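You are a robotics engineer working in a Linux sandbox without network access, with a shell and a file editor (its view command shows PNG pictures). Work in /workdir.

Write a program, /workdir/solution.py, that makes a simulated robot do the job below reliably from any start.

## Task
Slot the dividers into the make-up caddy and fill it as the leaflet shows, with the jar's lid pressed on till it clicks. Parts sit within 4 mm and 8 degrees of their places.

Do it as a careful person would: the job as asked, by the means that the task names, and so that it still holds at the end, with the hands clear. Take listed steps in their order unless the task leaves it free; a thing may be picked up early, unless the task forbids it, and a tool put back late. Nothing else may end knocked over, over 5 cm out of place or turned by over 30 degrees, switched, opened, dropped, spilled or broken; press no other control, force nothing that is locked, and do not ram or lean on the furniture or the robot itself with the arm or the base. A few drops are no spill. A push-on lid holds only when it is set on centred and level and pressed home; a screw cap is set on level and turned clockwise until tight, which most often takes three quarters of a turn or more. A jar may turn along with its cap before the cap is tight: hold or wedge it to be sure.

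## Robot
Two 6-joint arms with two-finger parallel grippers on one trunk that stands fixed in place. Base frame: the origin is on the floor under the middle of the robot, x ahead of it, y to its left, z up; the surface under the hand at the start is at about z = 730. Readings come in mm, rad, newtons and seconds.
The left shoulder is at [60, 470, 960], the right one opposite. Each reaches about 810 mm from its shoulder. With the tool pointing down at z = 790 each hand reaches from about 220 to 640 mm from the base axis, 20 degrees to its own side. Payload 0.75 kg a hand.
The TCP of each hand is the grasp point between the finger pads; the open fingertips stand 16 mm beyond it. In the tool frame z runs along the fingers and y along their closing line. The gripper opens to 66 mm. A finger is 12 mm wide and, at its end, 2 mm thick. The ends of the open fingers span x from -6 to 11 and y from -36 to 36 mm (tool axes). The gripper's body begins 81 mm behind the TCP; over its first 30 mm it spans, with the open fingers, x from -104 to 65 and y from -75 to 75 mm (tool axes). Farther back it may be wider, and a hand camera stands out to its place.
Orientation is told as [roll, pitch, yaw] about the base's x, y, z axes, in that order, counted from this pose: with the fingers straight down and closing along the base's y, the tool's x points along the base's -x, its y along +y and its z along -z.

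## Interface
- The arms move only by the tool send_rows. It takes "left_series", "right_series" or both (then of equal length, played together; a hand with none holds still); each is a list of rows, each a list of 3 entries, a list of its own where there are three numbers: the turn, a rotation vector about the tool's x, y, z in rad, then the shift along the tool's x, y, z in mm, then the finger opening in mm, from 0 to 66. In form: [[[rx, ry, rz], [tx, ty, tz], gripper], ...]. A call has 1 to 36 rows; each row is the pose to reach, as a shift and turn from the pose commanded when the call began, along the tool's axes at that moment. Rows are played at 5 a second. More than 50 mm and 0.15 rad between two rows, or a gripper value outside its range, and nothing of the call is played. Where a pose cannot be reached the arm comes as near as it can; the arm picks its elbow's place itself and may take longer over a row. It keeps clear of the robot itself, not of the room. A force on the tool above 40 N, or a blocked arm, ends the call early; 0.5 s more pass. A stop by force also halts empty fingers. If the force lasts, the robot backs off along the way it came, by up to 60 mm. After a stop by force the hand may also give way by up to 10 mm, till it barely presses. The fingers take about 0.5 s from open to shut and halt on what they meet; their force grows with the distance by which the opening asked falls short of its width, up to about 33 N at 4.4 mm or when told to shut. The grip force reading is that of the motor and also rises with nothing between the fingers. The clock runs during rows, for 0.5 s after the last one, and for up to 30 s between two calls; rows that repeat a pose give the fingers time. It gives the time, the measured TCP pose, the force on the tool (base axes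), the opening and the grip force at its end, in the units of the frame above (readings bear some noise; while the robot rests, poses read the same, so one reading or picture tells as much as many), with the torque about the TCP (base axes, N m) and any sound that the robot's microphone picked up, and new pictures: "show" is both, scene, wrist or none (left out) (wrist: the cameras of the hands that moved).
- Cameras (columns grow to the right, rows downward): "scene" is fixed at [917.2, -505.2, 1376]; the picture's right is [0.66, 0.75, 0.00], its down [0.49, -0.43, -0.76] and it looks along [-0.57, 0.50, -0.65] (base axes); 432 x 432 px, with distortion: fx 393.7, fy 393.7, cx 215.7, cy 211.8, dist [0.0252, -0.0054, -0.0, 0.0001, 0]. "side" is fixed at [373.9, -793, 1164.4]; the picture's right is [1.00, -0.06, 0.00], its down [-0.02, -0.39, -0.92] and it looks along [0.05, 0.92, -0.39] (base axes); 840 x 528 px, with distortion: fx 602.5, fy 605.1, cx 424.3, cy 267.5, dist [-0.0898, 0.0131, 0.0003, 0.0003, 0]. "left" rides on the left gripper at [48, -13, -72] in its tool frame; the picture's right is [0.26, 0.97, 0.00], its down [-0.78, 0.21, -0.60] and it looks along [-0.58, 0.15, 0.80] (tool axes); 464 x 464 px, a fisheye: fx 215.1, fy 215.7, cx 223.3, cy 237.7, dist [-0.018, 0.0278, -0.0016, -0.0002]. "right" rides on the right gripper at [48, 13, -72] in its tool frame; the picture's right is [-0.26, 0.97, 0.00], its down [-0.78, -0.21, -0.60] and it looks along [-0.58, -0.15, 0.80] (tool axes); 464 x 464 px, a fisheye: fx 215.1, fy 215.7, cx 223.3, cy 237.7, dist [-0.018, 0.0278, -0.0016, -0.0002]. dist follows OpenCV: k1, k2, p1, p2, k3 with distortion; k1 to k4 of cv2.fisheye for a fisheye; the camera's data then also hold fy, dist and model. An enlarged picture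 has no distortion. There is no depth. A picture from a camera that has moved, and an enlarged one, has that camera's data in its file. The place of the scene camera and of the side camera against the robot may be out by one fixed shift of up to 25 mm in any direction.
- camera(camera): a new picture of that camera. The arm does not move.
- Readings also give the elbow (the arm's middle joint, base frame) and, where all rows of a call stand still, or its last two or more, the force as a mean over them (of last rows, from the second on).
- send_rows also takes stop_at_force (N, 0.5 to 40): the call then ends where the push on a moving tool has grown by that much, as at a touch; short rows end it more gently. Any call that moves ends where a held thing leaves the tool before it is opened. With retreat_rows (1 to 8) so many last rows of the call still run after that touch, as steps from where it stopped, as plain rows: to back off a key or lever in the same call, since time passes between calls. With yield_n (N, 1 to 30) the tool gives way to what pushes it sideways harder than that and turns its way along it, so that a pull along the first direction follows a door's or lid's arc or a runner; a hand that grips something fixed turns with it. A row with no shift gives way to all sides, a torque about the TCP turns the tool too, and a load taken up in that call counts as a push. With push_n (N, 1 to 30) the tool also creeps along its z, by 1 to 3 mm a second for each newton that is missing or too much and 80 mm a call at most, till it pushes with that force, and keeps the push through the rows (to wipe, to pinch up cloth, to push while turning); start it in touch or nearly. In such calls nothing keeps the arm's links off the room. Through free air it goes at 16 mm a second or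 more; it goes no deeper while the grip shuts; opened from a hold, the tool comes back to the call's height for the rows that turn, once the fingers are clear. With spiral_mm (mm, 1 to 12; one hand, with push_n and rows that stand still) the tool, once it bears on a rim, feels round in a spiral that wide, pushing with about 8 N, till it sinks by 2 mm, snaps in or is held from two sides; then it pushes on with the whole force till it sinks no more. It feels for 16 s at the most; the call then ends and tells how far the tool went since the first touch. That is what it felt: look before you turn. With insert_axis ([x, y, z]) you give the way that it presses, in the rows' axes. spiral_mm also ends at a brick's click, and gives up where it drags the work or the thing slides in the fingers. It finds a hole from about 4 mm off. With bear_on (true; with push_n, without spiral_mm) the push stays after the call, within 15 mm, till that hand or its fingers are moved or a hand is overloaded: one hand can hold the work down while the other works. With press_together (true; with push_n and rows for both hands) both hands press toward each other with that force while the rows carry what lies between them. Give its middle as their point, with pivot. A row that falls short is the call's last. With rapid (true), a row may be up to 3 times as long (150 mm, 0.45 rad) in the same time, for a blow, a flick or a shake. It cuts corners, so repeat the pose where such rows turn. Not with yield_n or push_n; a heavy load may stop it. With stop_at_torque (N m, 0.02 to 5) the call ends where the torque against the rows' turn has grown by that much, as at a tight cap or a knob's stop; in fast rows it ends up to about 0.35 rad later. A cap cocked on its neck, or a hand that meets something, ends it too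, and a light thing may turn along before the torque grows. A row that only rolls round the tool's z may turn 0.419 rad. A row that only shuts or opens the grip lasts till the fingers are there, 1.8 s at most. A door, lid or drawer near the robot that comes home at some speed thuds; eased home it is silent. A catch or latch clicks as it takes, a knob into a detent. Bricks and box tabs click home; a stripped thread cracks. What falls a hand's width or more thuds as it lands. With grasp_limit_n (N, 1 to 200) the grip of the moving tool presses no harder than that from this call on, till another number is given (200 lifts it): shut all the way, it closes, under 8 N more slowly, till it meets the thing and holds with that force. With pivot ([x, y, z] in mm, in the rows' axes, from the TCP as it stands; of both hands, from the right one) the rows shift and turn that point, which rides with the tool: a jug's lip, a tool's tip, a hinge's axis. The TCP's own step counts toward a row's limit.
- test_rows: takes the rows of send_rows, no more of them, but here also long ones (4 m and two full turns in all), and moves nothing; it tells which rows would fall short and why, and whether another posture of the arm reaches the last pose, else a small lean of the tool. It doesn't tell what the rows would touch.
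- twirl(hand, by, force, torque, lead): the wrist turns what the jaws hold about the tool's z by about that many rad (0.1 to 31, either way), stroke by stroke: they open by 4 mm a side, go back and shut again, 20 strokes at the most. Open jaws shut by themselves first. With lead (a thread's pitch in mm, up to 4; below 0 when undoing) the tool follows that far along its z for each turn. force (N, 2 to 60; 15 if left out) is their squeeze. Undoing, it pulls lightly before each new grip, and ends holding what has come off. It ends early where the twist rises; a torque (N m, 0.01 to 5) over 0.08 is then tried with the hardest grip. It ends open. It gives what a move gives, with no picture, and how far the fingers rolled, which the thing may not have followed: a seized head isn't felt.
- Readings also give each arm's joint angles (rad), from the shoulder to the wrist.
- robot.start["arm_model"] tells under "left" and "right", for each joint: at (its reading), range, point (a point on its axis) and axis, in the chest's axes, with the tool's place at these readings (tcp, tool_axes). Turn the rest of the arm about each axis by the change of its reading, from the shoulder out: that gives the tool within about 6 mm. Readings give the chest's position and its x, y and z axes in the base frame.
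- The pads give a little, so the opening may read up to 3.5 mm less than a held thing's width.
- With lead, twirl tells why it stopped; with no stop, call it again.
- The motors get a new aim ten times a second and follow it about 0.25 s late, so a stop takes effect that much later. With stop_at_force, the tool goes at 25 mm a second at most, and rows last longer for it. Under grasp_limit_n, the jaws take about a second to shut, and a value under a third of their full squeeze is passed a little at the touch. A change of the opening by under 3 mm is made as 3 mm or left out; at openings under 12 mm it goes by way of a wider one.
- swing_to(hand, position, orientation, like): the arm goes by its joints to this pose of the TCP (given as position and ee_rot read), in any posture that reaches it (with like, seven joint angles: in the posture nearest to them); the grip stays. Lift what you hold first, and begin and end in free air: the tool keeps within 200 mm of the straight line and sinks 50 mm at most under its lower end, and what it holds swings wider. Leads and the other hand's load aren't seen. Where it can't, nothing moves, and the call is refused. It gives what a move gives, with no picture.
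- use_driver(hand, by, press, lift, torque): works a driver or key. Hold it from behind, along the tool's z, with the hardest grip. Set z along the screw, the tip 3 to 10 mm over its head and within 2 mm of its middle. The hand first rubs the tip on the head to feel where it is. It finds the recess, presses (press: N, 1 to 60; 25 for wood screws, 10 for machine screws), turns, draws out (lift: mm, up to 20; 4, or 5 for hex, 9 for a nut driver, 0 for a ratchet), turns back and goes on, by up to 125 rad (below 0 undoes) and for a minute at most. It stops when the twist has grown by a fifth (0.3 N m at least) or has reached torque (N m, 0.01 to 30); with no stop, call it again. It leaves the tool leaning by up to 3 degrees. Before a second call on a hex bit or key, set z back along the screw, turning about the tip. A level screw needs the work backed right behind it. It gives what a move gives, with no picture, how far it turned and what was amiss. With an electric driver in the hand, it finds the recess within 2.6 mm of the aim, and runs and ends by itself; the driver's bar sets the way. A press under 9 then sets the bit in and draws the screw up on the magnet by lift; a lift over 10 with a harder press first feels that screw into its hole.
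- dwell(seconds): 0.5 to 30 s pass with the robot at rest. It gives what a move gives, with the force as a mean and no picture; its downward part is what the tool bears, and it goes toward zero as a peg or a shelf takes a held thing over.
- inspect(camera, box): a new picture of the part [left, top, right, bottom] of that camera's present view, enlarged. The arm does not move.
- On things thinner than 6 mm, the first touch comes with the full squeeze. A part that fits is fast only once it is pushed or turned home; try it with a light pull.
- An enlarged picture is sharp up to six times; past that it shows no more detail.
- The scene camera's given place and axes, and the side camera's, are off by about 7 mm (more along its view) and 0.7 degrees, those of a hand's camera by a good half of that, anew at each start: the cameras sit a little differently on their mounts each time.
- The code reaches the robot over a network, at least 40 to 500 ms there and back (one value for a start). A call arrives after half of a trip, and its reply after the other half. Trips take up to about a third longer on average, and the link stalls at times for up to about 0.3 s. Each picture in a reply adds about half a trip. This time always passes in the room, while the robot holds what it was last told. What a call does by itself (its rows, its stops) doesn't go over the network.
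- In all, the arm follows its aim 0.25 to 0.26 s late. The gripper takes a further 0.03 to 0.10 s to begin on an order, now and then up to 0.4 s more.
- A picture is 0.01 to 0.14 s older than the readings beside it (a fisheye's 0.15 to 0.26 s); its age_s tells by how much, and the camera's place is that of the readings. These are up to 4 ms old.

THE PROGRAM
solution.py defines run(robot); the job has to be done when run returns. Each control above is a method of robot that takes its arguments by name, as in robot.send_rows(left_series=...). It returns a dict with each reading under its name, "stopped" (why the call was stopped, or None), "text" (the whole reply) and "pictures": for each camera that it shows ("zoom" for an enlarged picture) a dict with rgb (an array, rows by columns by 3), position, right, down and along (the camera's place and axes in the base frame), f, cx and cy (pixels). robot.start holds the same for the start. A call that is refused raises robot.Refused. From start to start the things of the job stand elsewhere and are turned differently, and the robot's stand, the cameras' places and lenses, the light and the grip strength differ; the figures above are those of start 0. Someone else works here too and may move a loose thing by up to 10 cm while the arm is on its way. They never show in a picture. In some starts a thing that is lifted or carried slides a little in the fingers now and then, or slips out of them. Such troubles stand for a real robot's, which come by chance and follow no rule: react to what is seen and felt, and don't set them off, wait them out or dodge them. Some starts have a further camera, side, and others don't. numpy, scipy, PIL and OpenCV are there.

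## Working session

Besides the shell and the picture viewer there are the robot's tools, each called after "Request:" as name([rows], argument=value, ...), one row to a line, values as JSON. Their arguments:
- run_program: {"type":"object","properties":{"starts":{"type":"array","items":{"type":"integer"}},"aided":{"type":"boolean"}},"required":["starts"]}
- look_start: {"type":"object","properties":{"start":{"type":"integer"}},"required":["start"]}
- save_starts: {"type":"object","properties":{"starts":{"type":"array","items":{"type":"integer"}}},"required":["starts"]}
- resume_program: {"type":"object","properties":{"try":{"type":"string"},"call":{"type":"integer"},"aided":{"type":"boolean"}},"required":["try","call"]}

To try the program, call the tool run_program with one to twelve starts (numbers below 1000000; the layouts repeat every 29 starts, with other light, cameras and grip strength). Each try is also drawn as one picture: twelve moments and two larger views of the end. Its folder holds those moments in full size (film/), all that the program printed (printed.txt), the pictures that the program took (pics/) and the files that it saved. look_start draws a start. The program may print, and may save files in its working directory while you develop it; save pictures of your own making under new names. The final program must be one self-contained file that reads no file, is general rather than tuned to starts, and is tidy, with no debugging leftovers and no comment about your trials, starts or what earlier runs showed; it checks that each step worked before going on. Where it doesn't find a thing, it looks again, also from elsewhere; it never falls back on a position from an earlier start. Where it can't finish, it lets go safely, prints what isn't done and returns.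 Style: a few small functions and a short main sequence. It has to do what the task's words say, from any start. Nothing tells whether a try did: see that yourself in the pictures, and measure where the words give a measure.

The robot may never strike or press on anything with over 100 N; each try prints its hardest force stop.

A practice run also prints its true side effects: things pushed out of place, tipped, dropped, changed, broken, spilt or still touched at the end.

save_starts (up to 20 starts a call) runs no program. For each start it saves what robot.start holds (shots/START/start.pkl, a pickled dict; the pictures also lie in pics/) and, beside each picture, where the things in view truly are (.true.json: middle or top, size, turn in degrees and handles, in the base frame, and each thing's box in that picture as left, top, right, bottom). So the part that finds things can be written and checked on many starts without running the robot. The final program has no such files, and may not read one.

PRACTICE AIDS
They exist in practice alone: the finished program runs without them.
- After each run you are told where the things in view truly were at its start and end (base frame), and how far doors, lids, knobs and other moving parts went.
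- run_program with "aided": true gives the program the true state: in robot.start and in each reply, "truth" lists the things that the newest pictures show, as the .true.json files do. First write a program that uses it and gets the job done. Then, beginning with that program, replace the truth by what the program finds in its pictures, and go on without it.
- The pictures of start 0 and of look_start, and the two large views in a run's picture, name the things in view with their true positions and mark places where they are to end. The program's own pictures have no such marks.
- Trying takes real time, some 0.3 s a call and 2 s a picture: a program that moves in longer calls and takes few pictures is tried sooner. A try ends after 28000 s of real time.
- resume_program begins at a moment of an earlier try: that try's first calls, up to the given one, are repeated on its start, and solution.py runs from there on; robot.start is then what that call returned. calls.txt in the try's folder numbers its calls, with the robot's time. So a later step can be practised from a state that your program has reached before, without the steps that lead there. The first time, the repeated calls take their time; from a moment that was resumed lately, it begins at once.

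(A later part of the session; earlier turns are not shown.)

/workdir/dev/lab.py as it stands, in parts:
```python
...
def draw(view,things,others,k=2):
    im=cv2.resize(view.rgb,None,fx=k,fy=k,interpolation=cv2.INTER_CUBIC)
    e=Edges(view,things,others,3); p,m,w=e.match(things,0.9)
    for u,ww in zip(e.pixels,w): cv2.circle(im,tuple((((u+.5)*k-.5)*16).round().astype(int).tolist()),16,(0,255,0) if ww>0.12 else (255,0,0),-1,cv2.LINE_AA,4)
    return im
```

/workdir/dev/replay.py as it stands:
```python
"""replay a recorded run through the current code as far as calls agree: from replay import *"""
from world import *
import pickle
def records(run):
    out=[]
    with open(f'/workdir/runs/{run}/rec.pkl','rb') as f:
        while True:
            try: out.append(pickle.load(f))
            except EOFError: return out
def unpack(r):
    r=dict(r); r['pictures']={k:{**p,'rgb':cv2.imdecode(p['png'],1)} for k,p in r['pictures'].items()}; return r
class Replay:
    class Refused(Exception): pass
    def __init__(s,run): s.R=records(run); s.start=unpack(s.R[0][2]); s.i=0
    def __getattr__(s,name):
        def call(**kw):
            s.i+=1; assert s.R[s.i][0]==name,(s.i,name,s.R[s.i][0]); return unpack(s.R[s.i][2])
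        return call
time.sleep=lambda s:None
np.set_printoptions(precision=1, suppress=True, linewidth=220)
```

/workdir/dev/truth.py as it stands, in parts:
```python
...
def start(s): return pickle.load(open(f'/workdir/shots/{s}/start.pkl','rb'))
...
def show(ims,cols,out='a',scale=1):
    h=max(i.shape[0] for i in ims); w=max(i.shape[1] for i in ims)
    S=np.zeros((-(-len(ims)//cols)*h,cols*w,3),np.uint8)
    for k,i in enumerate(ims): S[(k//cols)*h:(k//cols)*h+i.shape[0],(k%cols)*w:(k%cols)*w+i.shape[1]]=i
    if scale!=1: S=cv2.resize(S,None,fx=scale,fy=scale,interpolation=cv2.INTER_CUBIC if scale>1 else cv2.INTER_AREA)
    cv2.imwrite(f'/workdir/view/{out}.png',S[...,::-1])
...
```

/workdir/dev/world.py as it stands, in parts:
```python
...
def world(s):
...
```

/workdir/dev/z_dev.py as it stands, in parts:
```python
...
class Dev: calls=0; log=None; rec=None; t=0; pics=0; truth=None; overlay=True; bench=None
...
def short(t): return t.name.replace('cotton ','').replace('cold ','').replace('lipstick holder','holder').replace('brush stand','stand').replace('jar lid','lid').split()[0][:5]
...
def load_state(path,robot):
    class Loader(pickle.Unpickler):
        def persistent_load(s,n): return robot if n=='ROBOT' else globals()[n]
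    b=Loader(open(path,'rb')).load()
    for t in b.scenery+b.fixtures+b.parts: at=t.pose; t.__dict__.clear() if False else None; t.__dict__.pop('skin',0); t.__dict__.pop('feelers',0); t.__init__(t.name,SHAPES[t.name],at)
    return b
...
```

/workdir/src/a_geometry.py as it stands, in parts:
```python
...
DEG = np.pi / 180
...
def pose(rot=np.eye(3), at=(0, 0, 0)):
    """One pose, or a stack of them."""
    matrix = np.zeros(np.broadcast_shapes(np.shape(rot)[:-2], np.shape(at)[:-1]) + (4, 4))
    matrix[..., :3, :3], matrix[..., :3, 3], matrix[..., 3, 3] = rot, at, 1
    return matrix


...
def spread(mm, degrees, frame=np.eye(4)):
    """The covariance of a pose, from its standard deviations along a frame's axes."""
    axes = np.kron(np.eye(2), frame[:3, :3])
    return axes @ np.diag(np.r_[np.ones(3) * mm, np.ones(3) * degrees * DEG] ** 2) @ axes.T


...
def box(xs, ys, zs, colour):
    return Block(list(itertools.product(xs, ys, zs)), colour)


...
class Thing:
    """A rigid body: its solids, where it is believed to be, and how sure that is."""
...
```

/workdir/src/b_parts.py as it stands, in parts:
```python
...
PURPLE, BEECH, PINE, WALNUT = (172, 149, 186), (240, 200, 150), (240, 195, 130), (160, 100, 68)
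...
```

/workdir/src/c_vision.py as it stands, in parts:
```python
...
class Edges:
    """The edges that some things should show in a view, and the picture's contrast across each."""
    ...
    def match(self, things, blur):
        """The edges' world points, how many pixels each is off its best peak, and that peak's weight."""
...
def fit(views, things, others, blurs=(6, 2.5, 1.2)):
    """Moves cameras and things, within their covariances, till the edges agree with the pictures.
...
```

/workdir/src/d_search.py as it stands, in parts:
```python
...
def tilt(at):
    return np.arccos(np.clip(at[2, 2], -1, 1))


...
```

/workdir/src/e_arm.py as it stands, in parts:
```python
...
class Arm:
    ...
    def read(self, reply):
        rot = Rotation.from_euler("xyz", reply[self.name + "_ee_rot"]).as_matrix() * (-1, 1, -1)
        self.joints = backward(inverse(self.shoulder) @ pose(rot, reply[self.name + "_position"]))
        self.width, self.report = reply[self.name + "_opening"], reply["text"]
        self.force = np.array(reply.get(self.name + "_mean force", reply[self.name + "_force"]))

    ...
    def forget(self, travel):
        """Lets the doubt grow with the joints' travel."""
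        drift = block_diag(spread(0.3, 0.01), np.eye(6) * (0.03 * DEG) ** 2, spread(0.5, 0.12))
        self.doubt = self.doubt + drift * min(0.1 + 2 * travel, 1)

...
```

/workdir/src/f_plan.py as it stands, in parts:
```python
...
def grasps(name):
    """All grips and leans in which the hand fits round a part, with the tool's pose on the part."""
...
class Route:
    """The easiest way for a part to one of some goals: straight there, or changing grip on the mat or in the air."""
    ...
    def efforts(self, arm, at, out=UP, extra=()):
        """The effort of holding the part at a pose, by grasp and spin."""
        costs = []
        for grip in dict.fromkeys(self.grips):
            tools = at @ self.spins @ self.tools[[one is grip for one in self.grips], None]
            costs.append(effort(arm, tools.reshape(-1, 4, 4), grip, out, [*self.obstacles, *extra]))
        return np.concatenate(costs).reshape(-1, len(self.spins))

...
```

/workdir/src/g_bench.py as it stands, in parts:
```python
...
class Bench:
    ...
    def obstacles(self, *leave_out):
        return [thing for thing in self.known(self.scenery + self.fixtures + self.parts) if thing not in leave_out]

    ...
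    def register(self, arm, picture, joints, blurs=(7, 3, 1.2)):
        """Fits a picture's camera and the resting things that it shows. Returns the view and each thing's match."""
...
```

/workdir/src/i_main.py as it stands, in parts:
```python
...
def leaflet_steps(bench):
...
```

```bash
cd /workdir/dev; cat t21.py; cat > t26.py <<'E'
from replay import *
RESUME=''; exec(open('/workdir/dev/z_dev.py').read()); Dev.log=sys.stdout
b=load_state('/workdir/runs/011_start22/state133.pkl',None)
for t in b.parts+[b.leaflet,b.tray]: print(t.name,t.pose[:3,3],tilt(t.pose)/DEG)
for a in b.arms: print(a.errors[:3],a.errors[3:12]/DEG,a.errors[12:15],a.errors[15:]/DEG)
st=leaflet_steps(b)[3]; R=Route(b.arms,st.part,[st.base.pose@st.seat],b.obstacles(st.part))
g,l,t=grasps(st.part.name)
for a in b.arms:
    print(a.name); print(l/DEG); print(R.to_go[a]); print(R.efforts(a,st.part.pose).min(1))
E
python t26.py
```

```text
from world import *
class Stub: pass
T0=shift(0,45,6)
GOALS={'short divider':[T0@shift(38)@turn(z=np.pi/2),T0@shift(-38)@turn(z=np.pi/2)],'handle divider':[T0],'brush stand':[T0@shift(-76,35.5)],'cotton pad jar':[T0@shift(76,35.5)],'toner bottle':[T0@shift(0,35.5)],
'jar lid':[T0@shift(76,35.5,52)],'blusher brush':[T0@shift(-76,35.5,10)],'lipstick holder':[T0@shift(-76,-35.5)],'cold cream jar':[T0@shift(76,-35.5)],'cologne bottle':[T0@shift(0,-35.5)],'gold lipstick':[T0@shift(-76+x,-35.5+y,10) for y in (14.5,-14.5) for x in (14.5,-14.5)]}
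def carry(arms,p,goals,obst):
    o=''; R=Route(arms,p,goals,obst); giver=None
    for leg in range(5):
        c,arm,grip,G,outd=R.grasp(giver); arm.hold=inverse(G)
        if c==np.inf: return o+'FAIL'
        lean=np.degrees(np.arctan2(-G[2,0],-G[2,2]))
        c2,kind,at=R.next_stop(arm,arms[arm is arms[0]],grip); p.pose=at
        o+=f'{arm.name[0]}{GRIPS[p.name].index(grip)}:{lean:.0f}'+(f'({c:.0f})' if c>4 else '')
        if c2==np.inf: return o+'STUCK'
        if kind=='goal': return o
        giver=arm if kind=='air' else None; o+='~' if giver else '_'
        arm.joints=arm.solve(p.pose@G); arm.width=grip.width
    return o+'LOOP'
for s in map(int,sys.argv[1:]):
    Bi,fixed,parts=world(s); r=Stub(); r.start=truth.start(s); arms=[Arm(r,h,Bi) for h in ('left','right')]
    out=[]; t0=time.time(); n={}
    parts.sort(key=lambda p:list(GOALS).index(p.name))
    for i,p in enumerate(parts):
        k=n[p.name]=n.get(p.name,-1)+1; goal=GOALS[p.name][k]; P=p.pose
        o=carry(arms,p,[goal],fixed+[q for q in parts if q is not p])
        if 'FAIL' in o:
            for b in parts[i+1:]:
                p.pose=P; o2=carry(arms,p,[goal],fixed+[q for q in parts if q not in (p,b)])
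                if 'FAIL' not in o2: o+=f' [without {b.name} {o2}]'
        p.pose=goal
        if len(o)>6 or 'FAIL' in o: out.append(p.name.split()[-2][:3]+' '+o)
    print(s,len(parts),round(time.time()-t0),' | '.join(out),flush=True)
short divider [43.5 48.   6.1] 0.05722707101893474
short divider [-32.5  48.2   6.1] 0.05722707101893474
handle divider [ 6.3 48.9 19. ] 5.724613313697261
blusher brush [327.2 116.9   0. ] 0.001984163892332652
toner bottle [170.2 111.8  -0.2] 0.012115605168965413
brush stand [-223.8  137.    -0. ] 0.009605931982233192
jar lid [275.9  10.6  -0.2] 0.0029518529621578833
lipstick holder [-216.8 -118.7    0.3] 0.0007322018739342204
cotton pad jar [172.6  41.6  -0.2] 0.015451349453368122
cold cream jar [200.1 -94.8  -0. ] 0.004760951366376987
cologne bottle [ 306.8 -115.1   -0.1] 0.0017286192479343632
gold lipstick [  62.  -138.5    0.1] 0.007467567599649403
gold lipstick [-122.7  -65.3    0.1] 0.032653535427595644
gold lipstick [ 131.  -145.6    0.1] 0.004386915144983078
gold lipstick [-162.   -20.8    0.1] 0.004937326713987244
leaflet [-39.3 205.4  -9.9] 0.07013728580034345
tray [ 5.5 48.1  0.1] 0.05722707101893474
[-19.    4.7   3. ] [-0.1  0.5 -0.8 -0.2 -0.3  0.2 -1.  -0.6 -2.6] [ 1.9 -0.3 -0.8] [ 0.2 -0.1 -0.3]
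[-19.1  -9.7   4.2] [-0.7 -0.9 -0.7 -0.2 -0.1 -1.  -1.5  2.8 -5.5] [2.4 0.1 0.4] [-0.3 -0.6 -0.3]
left
[-140. -125. -110.  -95.  -80.  -72.  -64.  -56.  -48.  -40.  -32.  -24.  -16.   -8.    0.    8.   16.   24.   32.   40.   48.   56.   64.   72.   80.   95.  110.  125.  140. -140. -125. -110.  -95.  -80.  -72.  -64.
  -56.  -48.  -40.  -32.  -24.  -16.   -8.    0.    8.   16.   24.   32.   40.   48.   56.   64.   72.   80.   95.  110.  125.  140.]
[inf inf inf inf inf inf inf inf inf inf inf inf inf inf inf inf inf inf inf inf inf inf inf inf inf inf inf inf inf inf inf inf inf inf inf inf inf inf inf inf inf inf inf inf inf inf inf inf inf inf inf inf inf inf
 inf inf inf inf]
[inf inf inf inf inf inf inf 1.  0.9 0.9 0.9 1.  1.1 1.5 inf 1.  0.6 0.6 0.7 0.9 1.1 1.2 1.4 1.9 inf inf inf inf inf inf inf inf inf inf inf inf inf 1.9 1.2 1.3 1.4 1.5 1.7 inf 1.2 1.  0.9 1.1 1.3 1.5 1.7 inf inf inf
 inf inf inf inf]
right
[-140. -125. -110.  -95.  -80.  -72.  -64.  -56.  -48.  -40.  -32.  -24.  -16.   -8.    0.    8.   16.   24.   32.   40.   48.   56.   64.   72.   80.   95.  110.  125.  140. -140. -125. -110.  -95.  -80.  -72.  -64.
  -56.  -48.  -40.  -32.  -24.  -16.   -8.    0.    8.   16.   24.   32.   40.   48.   56.   64.   72.   80.   95.  110.  125.  140.]
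[inf inf inf inf inf inf inf inf inf inf inf inf inf inf inf inf inf inf inf inf inf inf inf inf inf inf inf inf inf inf inf inf inf inf inf inf inf inf inf inf inf inf inf inf inf inf inf inf inf inf inf inf inf inf
 inf inf inf inf]
[inf inf inf inf inf inf inf inf inf inf inf inf inf inf inf inf inf inf inf inf inf inf inf inf inf inf inf inf inf inf inf inf inf inf inf inf inf inf inf inf inf inf inf inf inf inf inf inf inf inf inf inf inf inf
 inf inf inf inf]
```

```bash
cd /workdir/dev; cat > pic.py <<'E'
from replay import *
# pic.py RUN cols scale calls... : raw pictures
R=records(sys.argv[1]); truth.show([list(unpack(R[int(c)][2])['pictures'].values())[0]['rgb'] for c in sys.argv[4:]],int(sys.argv[2]),'a',float(sys.argv[3]))
E
grep -n 'look l [0-9]' ../runs/011_start8/log.txt | cut -c1-30 | sed -n 10,50p | tr '\n' ' '; python pic.py 011_start8 2 1.3 55 95 129 380
```

```text
27:[19 40s c3]   look l 0.88/6 36:[21 71s c28]   look l 0.76/ 39:[24 75s c28]   look l 0.77/ 49:[33 96s c29]   look l 0.91/ 53:[36 100s c29]   look l 0.90 61:[43 112s c30]   look l 0.91 65:[46 115s c30]   look l 0.92 71:[51 122s c31]   look l 0.81 79:[55 137s c33]   look l 0.82 83:[59 143s c33]   look l 0.77 90:[65 160s c34]   look l 0.85 94:[68 164s c34]   look l 0.87 102:[75 174s c35]   look l 0.8 110:[82 186s c35]   look l 0.8 115:[86 191s c36]   look l 0.7 121:[91 198s c38]   look l 0.7 129:[95 210s c39]   look l 0.7 132:[98 214s c39]   look l 0.7 140:[105 232s c40]   look l 0. 146:[110 240s c41]   look l 0. 154:[117 252s c41]   look l 0. 158:[120 255s c42]   look l 0. 164:[125 262s c42]   look l 0. 172:[129 273s c44]   look l 0. 175:[132 277s c44]   look l 0. 182:[138 294s c44]   look l 0. 186:[141 298s c45]   look l 0. 194:[148 309s c45]   look l 0. 204:[157 324s c46]   look l 0. 209:[161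 329s c46]   look l 0. 213:[164 333s c47]   look l 0. 219:[169 338s c47]   look l 0. 238:[183 380s c50]   look l 0. 272:[211 422s c53]   look l 0. 302:[235 455s c56]   look l 0. 334:[261 498s c60]   look l 0. 374:[292 559s c65]   look l 0. 417:[326 624s c69]   look l 0. 459:[360 686s c74]   look l 0. 487:[380 720s c79]   look l 0. 491:[384 726s c79]   look l 0. 
```

View /workdir/view/a.png

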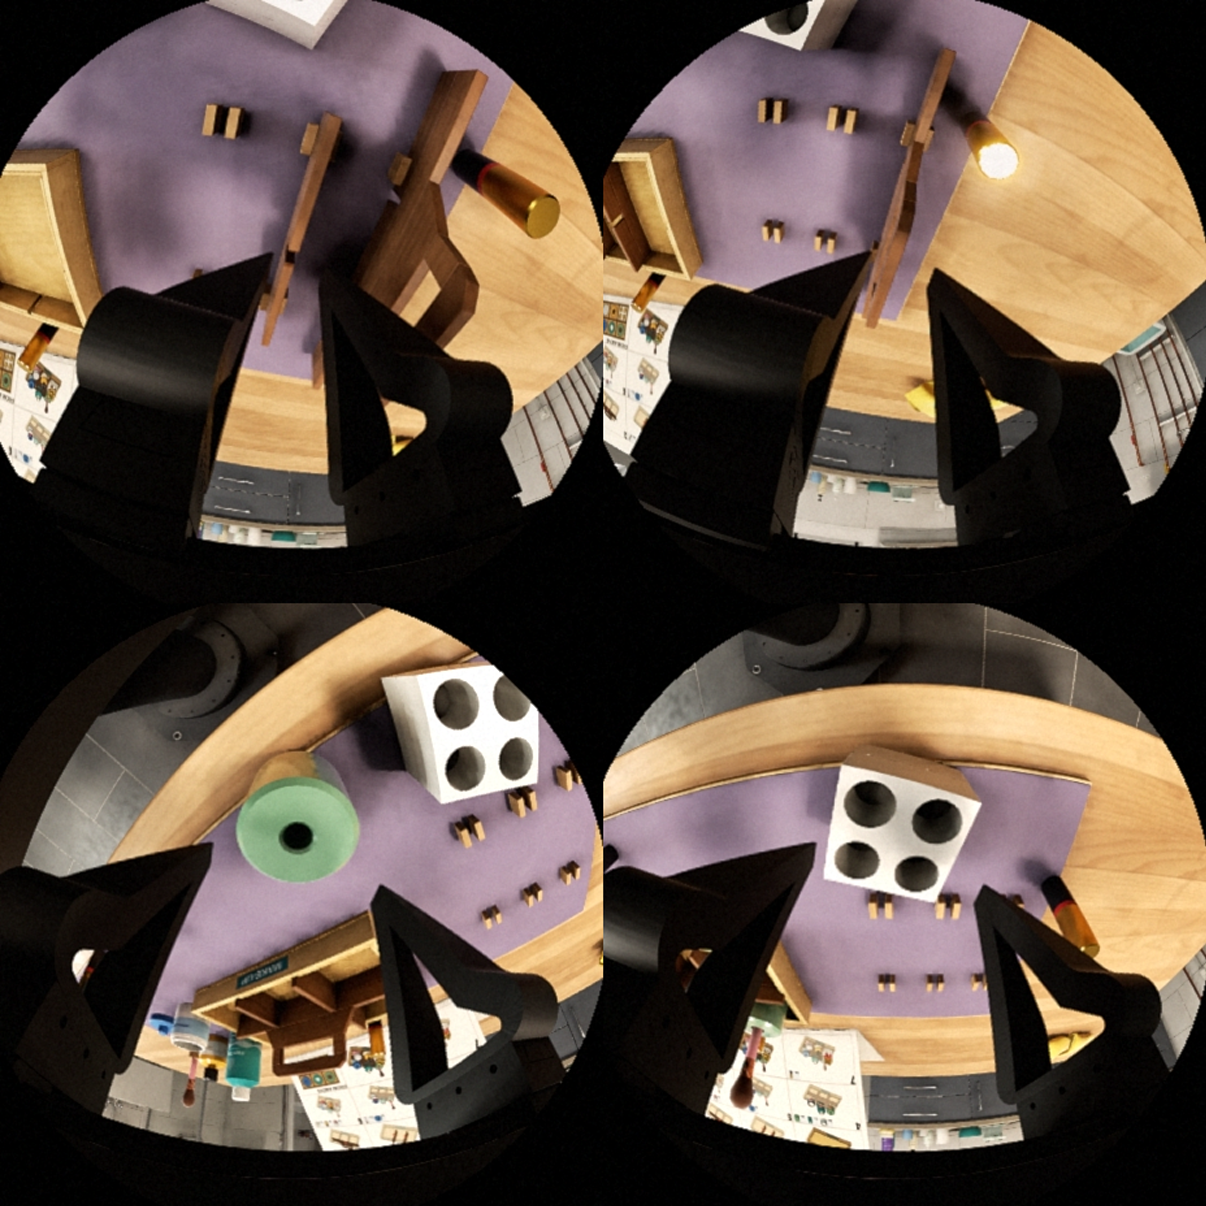

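```bash
cd /workdir/dev; cat > t27.py <<'E'
from replay import *
RESUME=''; exec(open('/workdir/dev/z_dev.py').read()); Dev.log=open('/dev/null','w'); Dev.overlay=False
R=records('011_start8'); views=[]
for st,c in ((377,380),(377,384),(126,129),(126,132),(92,95),(52,55)):
    b=load_state(f'/workdir/runs/011_start8/state{st}.pkl',None); a=b.arms[0]; a.read(R[c-1][2]); a.forget(1)
    v,m=b.register(a,unpack(R[c][2])['pictures']['left'],a.joints); v.cov=spread(.05,.01); views.append(v)
def model(p):
    g,w,y,l,h=p
    return Thing('rack',[box((x+s*g,x+s*(g+w)),(t*y-l/2,t*y+l/2),(0,h),(215,150,95)) for x in (-218,-268,-318) for s in (-1,1) for t in (-1,1)])
def score(p,blur):
    t=model(p); return np.mean(np.concatenate([Edges(v,[t],[b.board,b.table],5).match([t],blur)[2] for v in views]))
p=np.array([3.3,6,50,12,14.]); rng=np.random.default_rng(0)
for blur,sg in ((2,2),(1.5,1),(.8,.5),(.7,.2)):
    s=score(p,blur)
    for i in range(70):
        q=p+rng.normal(0,sg,5)*(rng.random(5)<.6); sq=score(q,blur)
        if sq>s: p,s=q,sq
    print(p,s)
truth.show([draw(v,[model(p)],[b.board],4)[y:y+600,x:x+700] for v,x,y in ((views[0],700,750),(views[5],450,200))],2)
E
python t27.py
```

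```text
[ 0.9  7.4 55.4 14.  11.3] 0.2959075508589138
[ 0.2  8.2 54.9 15.3 12.7] 0.2921733883183957
[ 0.3  7.1 54.9 15.3 12.2] 0.21775802179668233
[ 0.2  7.1 54.9 15.2 12. ] 0.21319736619421928
```

View /workdir/view/a.png

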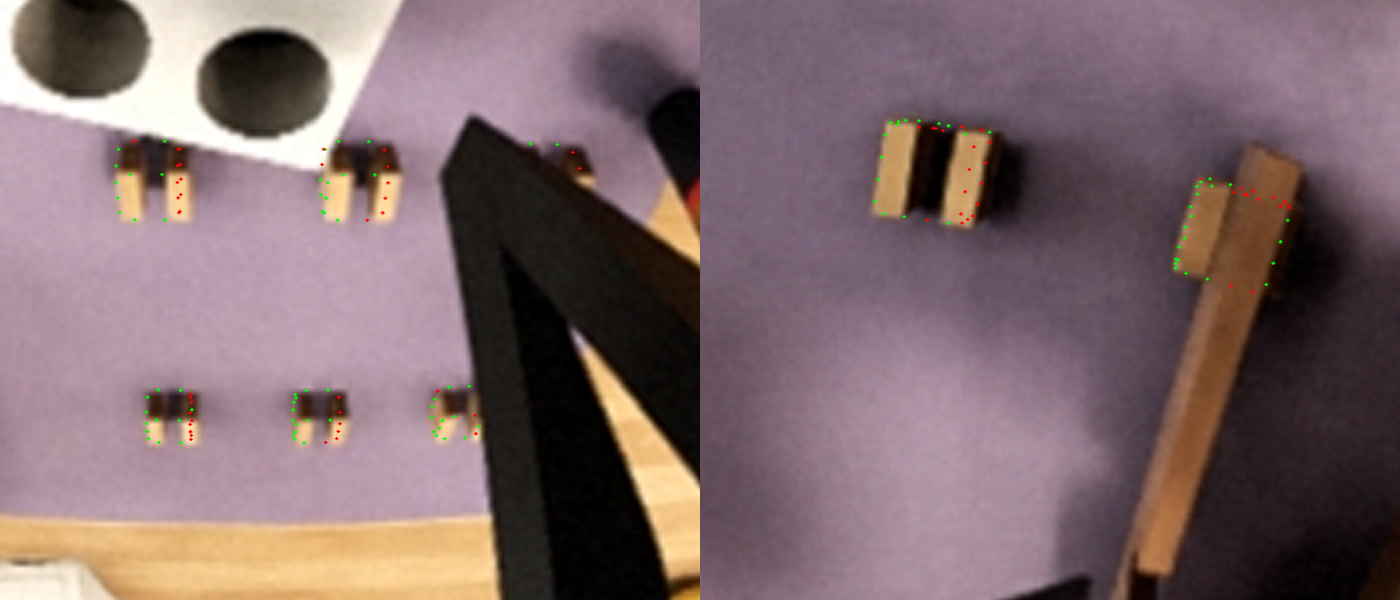

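Request:
save_starts(starts=[40,41,42,43,44,45,46,47,48,49,50,51,52,53,54,55,56,57,58,59])

```text
shots/40: start.pkl, pics/000_scene.true.json, pics/000_right.true.json, pics/000_left.true.json, pics/000_side.true.json
shots/41: start.pkl, pics/000_scene.true.json, pics/000_right.true.json, pics/000_left.true.json, pics/000_side.true.json
shots/42: start.pkl, pics/000_scene.true.json, pics/000_right.true.json, pics/000_left.true.json, pics/000_side.true.json
shots/43: start.pkl, pics/000_scene.true.json, pics/000_right.true.json, pics/000_left.true.json, pics/000_side.true.json
shots/44: start.pkl, pics/000_scene.true.json, pics/000_right.true.json, pics/000_left.true.json, pics/000_side.true.json
shots/45: start.pkl, pics/000_scene.true.json, pics/000_right.true.json, pics/000_left.true.json, pics/000_side.true.json
shots/46: start.pkl, pics/000_scene.true.json, pics/000_right.true.json, pics/000_left.true.json, pics/000_side.true.json
shots/47: start.pkl, pics/000_scene.true.json, pics/000_right.true.json, pics/000_left.true.json, pics/000_side.true.json
shots/48: start.pkl, pics/000_scene.true.json, pics/000_right.true.json, pics/000_left.true.json, pics/000_side.true.json
shots/49: start.pkl, pics/000_scene.true.json, pics/000_right.true.json, pics/000_left.true.json, pics/000_side.true.json
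shots/50: start.pkl, pics/000_scene.true.json, pics/000_right.true.json, pics/000_left.true.json, pics/000_side.true.json
shots/51: start.pkl, pics/000_scene.true.json, pics/000_right.true.json, pics/000_left.true.json, pics/000_side.true.json
shots/52: start.pkl, pics/000_scene.true.json, pics/000_right.true.json, pics/000_left.true.json, pics/000_side.true.json
shots/53: start.pkl, pics/000_scene.true.json, pics/000_right.true.json, pics/000_left.true.json, pics/000_side.true.json
shots/54: start.pkl, pics/000_scene.true.json, pics/000_right.true.json, pics/000_left.true.json, pics/000_side.true.json
shots/55: start.pkl, pics/000_scene.true.json, pics/000_right.true.json, pics/000_left.true.json, pics/000_side.true.json
shots/56: start.pkl, pics/000_scene.true.json, pics/000_right.true.json, pics/000_left.true.json, pics/000_side.true.json
shots/57: start.pkl, pics/000_scene.true.json, pics/000_right.true.json, pics/000_left.true.json, pics/000_side.true.json
shots/58: start.pkl, pics/000_scene.true.json, pics/000_right.true.json, pics/000_left.true.json, pics/000_side.true.json
shots/59: start.pkl, pics/000_scene.true.json, pics/000_right.true.json, pics/000_left.true.json, pics/000_side.true.json
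```

```bash
cd /workdir/dev; cat > t28.py <<'E'
from replay import *
RESUME=''; exec(open('/workdir/dev/z_dev.py').read()); Dev.log=open('/dev/null','w'); Dev.overlay=False
for s in (8,22,17):
    R=records(f'011_start{s}'); b=load_state(f'/workdir/runs/011_start{s}/state19.pkl',None); views=[]
    Bi,fixed,parts=world(s)
    for c in range(1,20):
        for h,p in unpack(R[c][2])['pictures'].items():
            a=b.arms[h=='right']; a.read(R[c-1][2]); a.forget(1); v,m=b.register(a,p,a.joints); v.cov=spread(3,1); views.append(v)
    for p in parts: p.cov=spread((.3,.3,.02),(.02,.02,.3))
    tray=fixed[-1]; tray.cov=spread(.01,.01)
    sides=[Thing('b',[box(xs,ys,(-10,-.2),BEECH),box(np.clip(xs,-359,359),np.clip(ys,-159,159),(-.2,0),PURPLE)]) for xs in ((-360,0),(0,360)) for ys in ((-160,0),(0,160))]
    for t in sides: t.cov=spread((3,3,1),.001)
    m=fit(views,parts+[tray]+sides,fixed[:2],(3,1.5,1))
    print(s,[t.pose[:3,3] for t in sides],[round(m[t].share,2) for t in sides])
    print([ (short(p),(min(b.parts,key=lambda q:norm(q.pose[:3,3]-p.pose[:3,3])).pose-p.pose)[:2,3]) for p in parts])
ims=[]
for s in range(60):
    P=truth.start(s)['pictures']; ims+=[cv2.resize(P[k]['rgb'],(116,116),interpolation=cv2.INTER_AREA) for k in ('left','right')]
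    if s>=40 and min(np.percentile(p['rgb'],98) for p in P.values())<190: print(s,{k:np.percentile(p['rgb'],98) for k,p in P.items()})
truth.show(ims,12)
E
python t28.py | sed 's/array//g; s/np.float64//g'
```

```text
8 [([ 0.6,  1.4, -0.2]), ([ 0.9, -1.5,  0.1]), ([-1.3,  1.4, -0.5]), ([-1.2, -1.3, -0.1])] [(1.0), (0.98), (1.0), (0.98)]
[('short', ([-0.5, -0.2])), ('short', ([-0.8, -0.1])), ('handl', ([-1.5,  0.1])), ('pad', ([ 0.1, -0.3])), ('toner', ([0.7, 0.4])), ('stand', ([-1.6, -0.4])), ('lid', ([ 0.8, -0.2])), ('blush', ([1.5, 1. ])), ('cream', ([0.9, 0.3])), ('colog', ([0.8, 0.4])), ('holde', ([-2.2, -0.3])), ('gold', ([ 0.4, -1.2])), ('gold', ([-0.9, -0.8])), ('gold', ([-0.9,  0.6])), ('gold', ([-2. , -0.2]))]
22 [([ 0.4,  1.2, -0.1]), ([ 0.9, -0.8, -0.3]), ([-1.3,  1.4, -0.2]), ([-1. , -1.2, -0.1])] [(0.99), (1.0), (0.99), (0.98)]
[('short', ([-0.3,  0.1])), ('short', ([-0.5, -0.1])), ('handl', ([-1.4,  0.1])), ('pad', ([ 0.3, -0.5])), ('toner', ([0. , 0.3])), ('stand', ([-1.5, -0.3])), ('lid', ([ 0.6, -0.3])), ('blush', ([1.3, 0.6])), ('cream', ([0. , 0.3])), ('colog', ([ 0.5, -1.4])), ('holde', ([-0.8, -0.8])), ('gold', ([-0.2, -1.1])), ('gold', ([-0.8, -1. ])), ('gold', ([-0.5, -0.1])), ('gold', ([-0.4,  0.1]))]
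17 [([ 0.7, -0. , -0.6]), ([ 1. , -1.5,  0.1]), ([-1.2, -0.8,  0. ]), ([-0.8, -1.3, -0. ])] [(0.99), (0.98), (0.97), (0.97)]
[('short', ([-1.1,  1.7])), ('short', ([-1. ,  1.8])), ('handl', ([-1.3,  1.5])), ('pad', ([0. , 1.1])), ('toner', ([0.1, 1.1])), ('stand', ([-0.1,  1.8])), ('lid', ([0.6, 0.7])), ('blush', ([0.8, 1.2])), ('cream', ([0.4, 2.1])), ('colog', ([0.3, 0.3])), ('holde', ([-1.4,  2. ])), ('gold', ([-0.1,  1.4])), ('gold', ([-1.6,  0.9])), ('gold', ([-0.2,  1.2])), ('gold', ([-1.3,  1.5]))]
```

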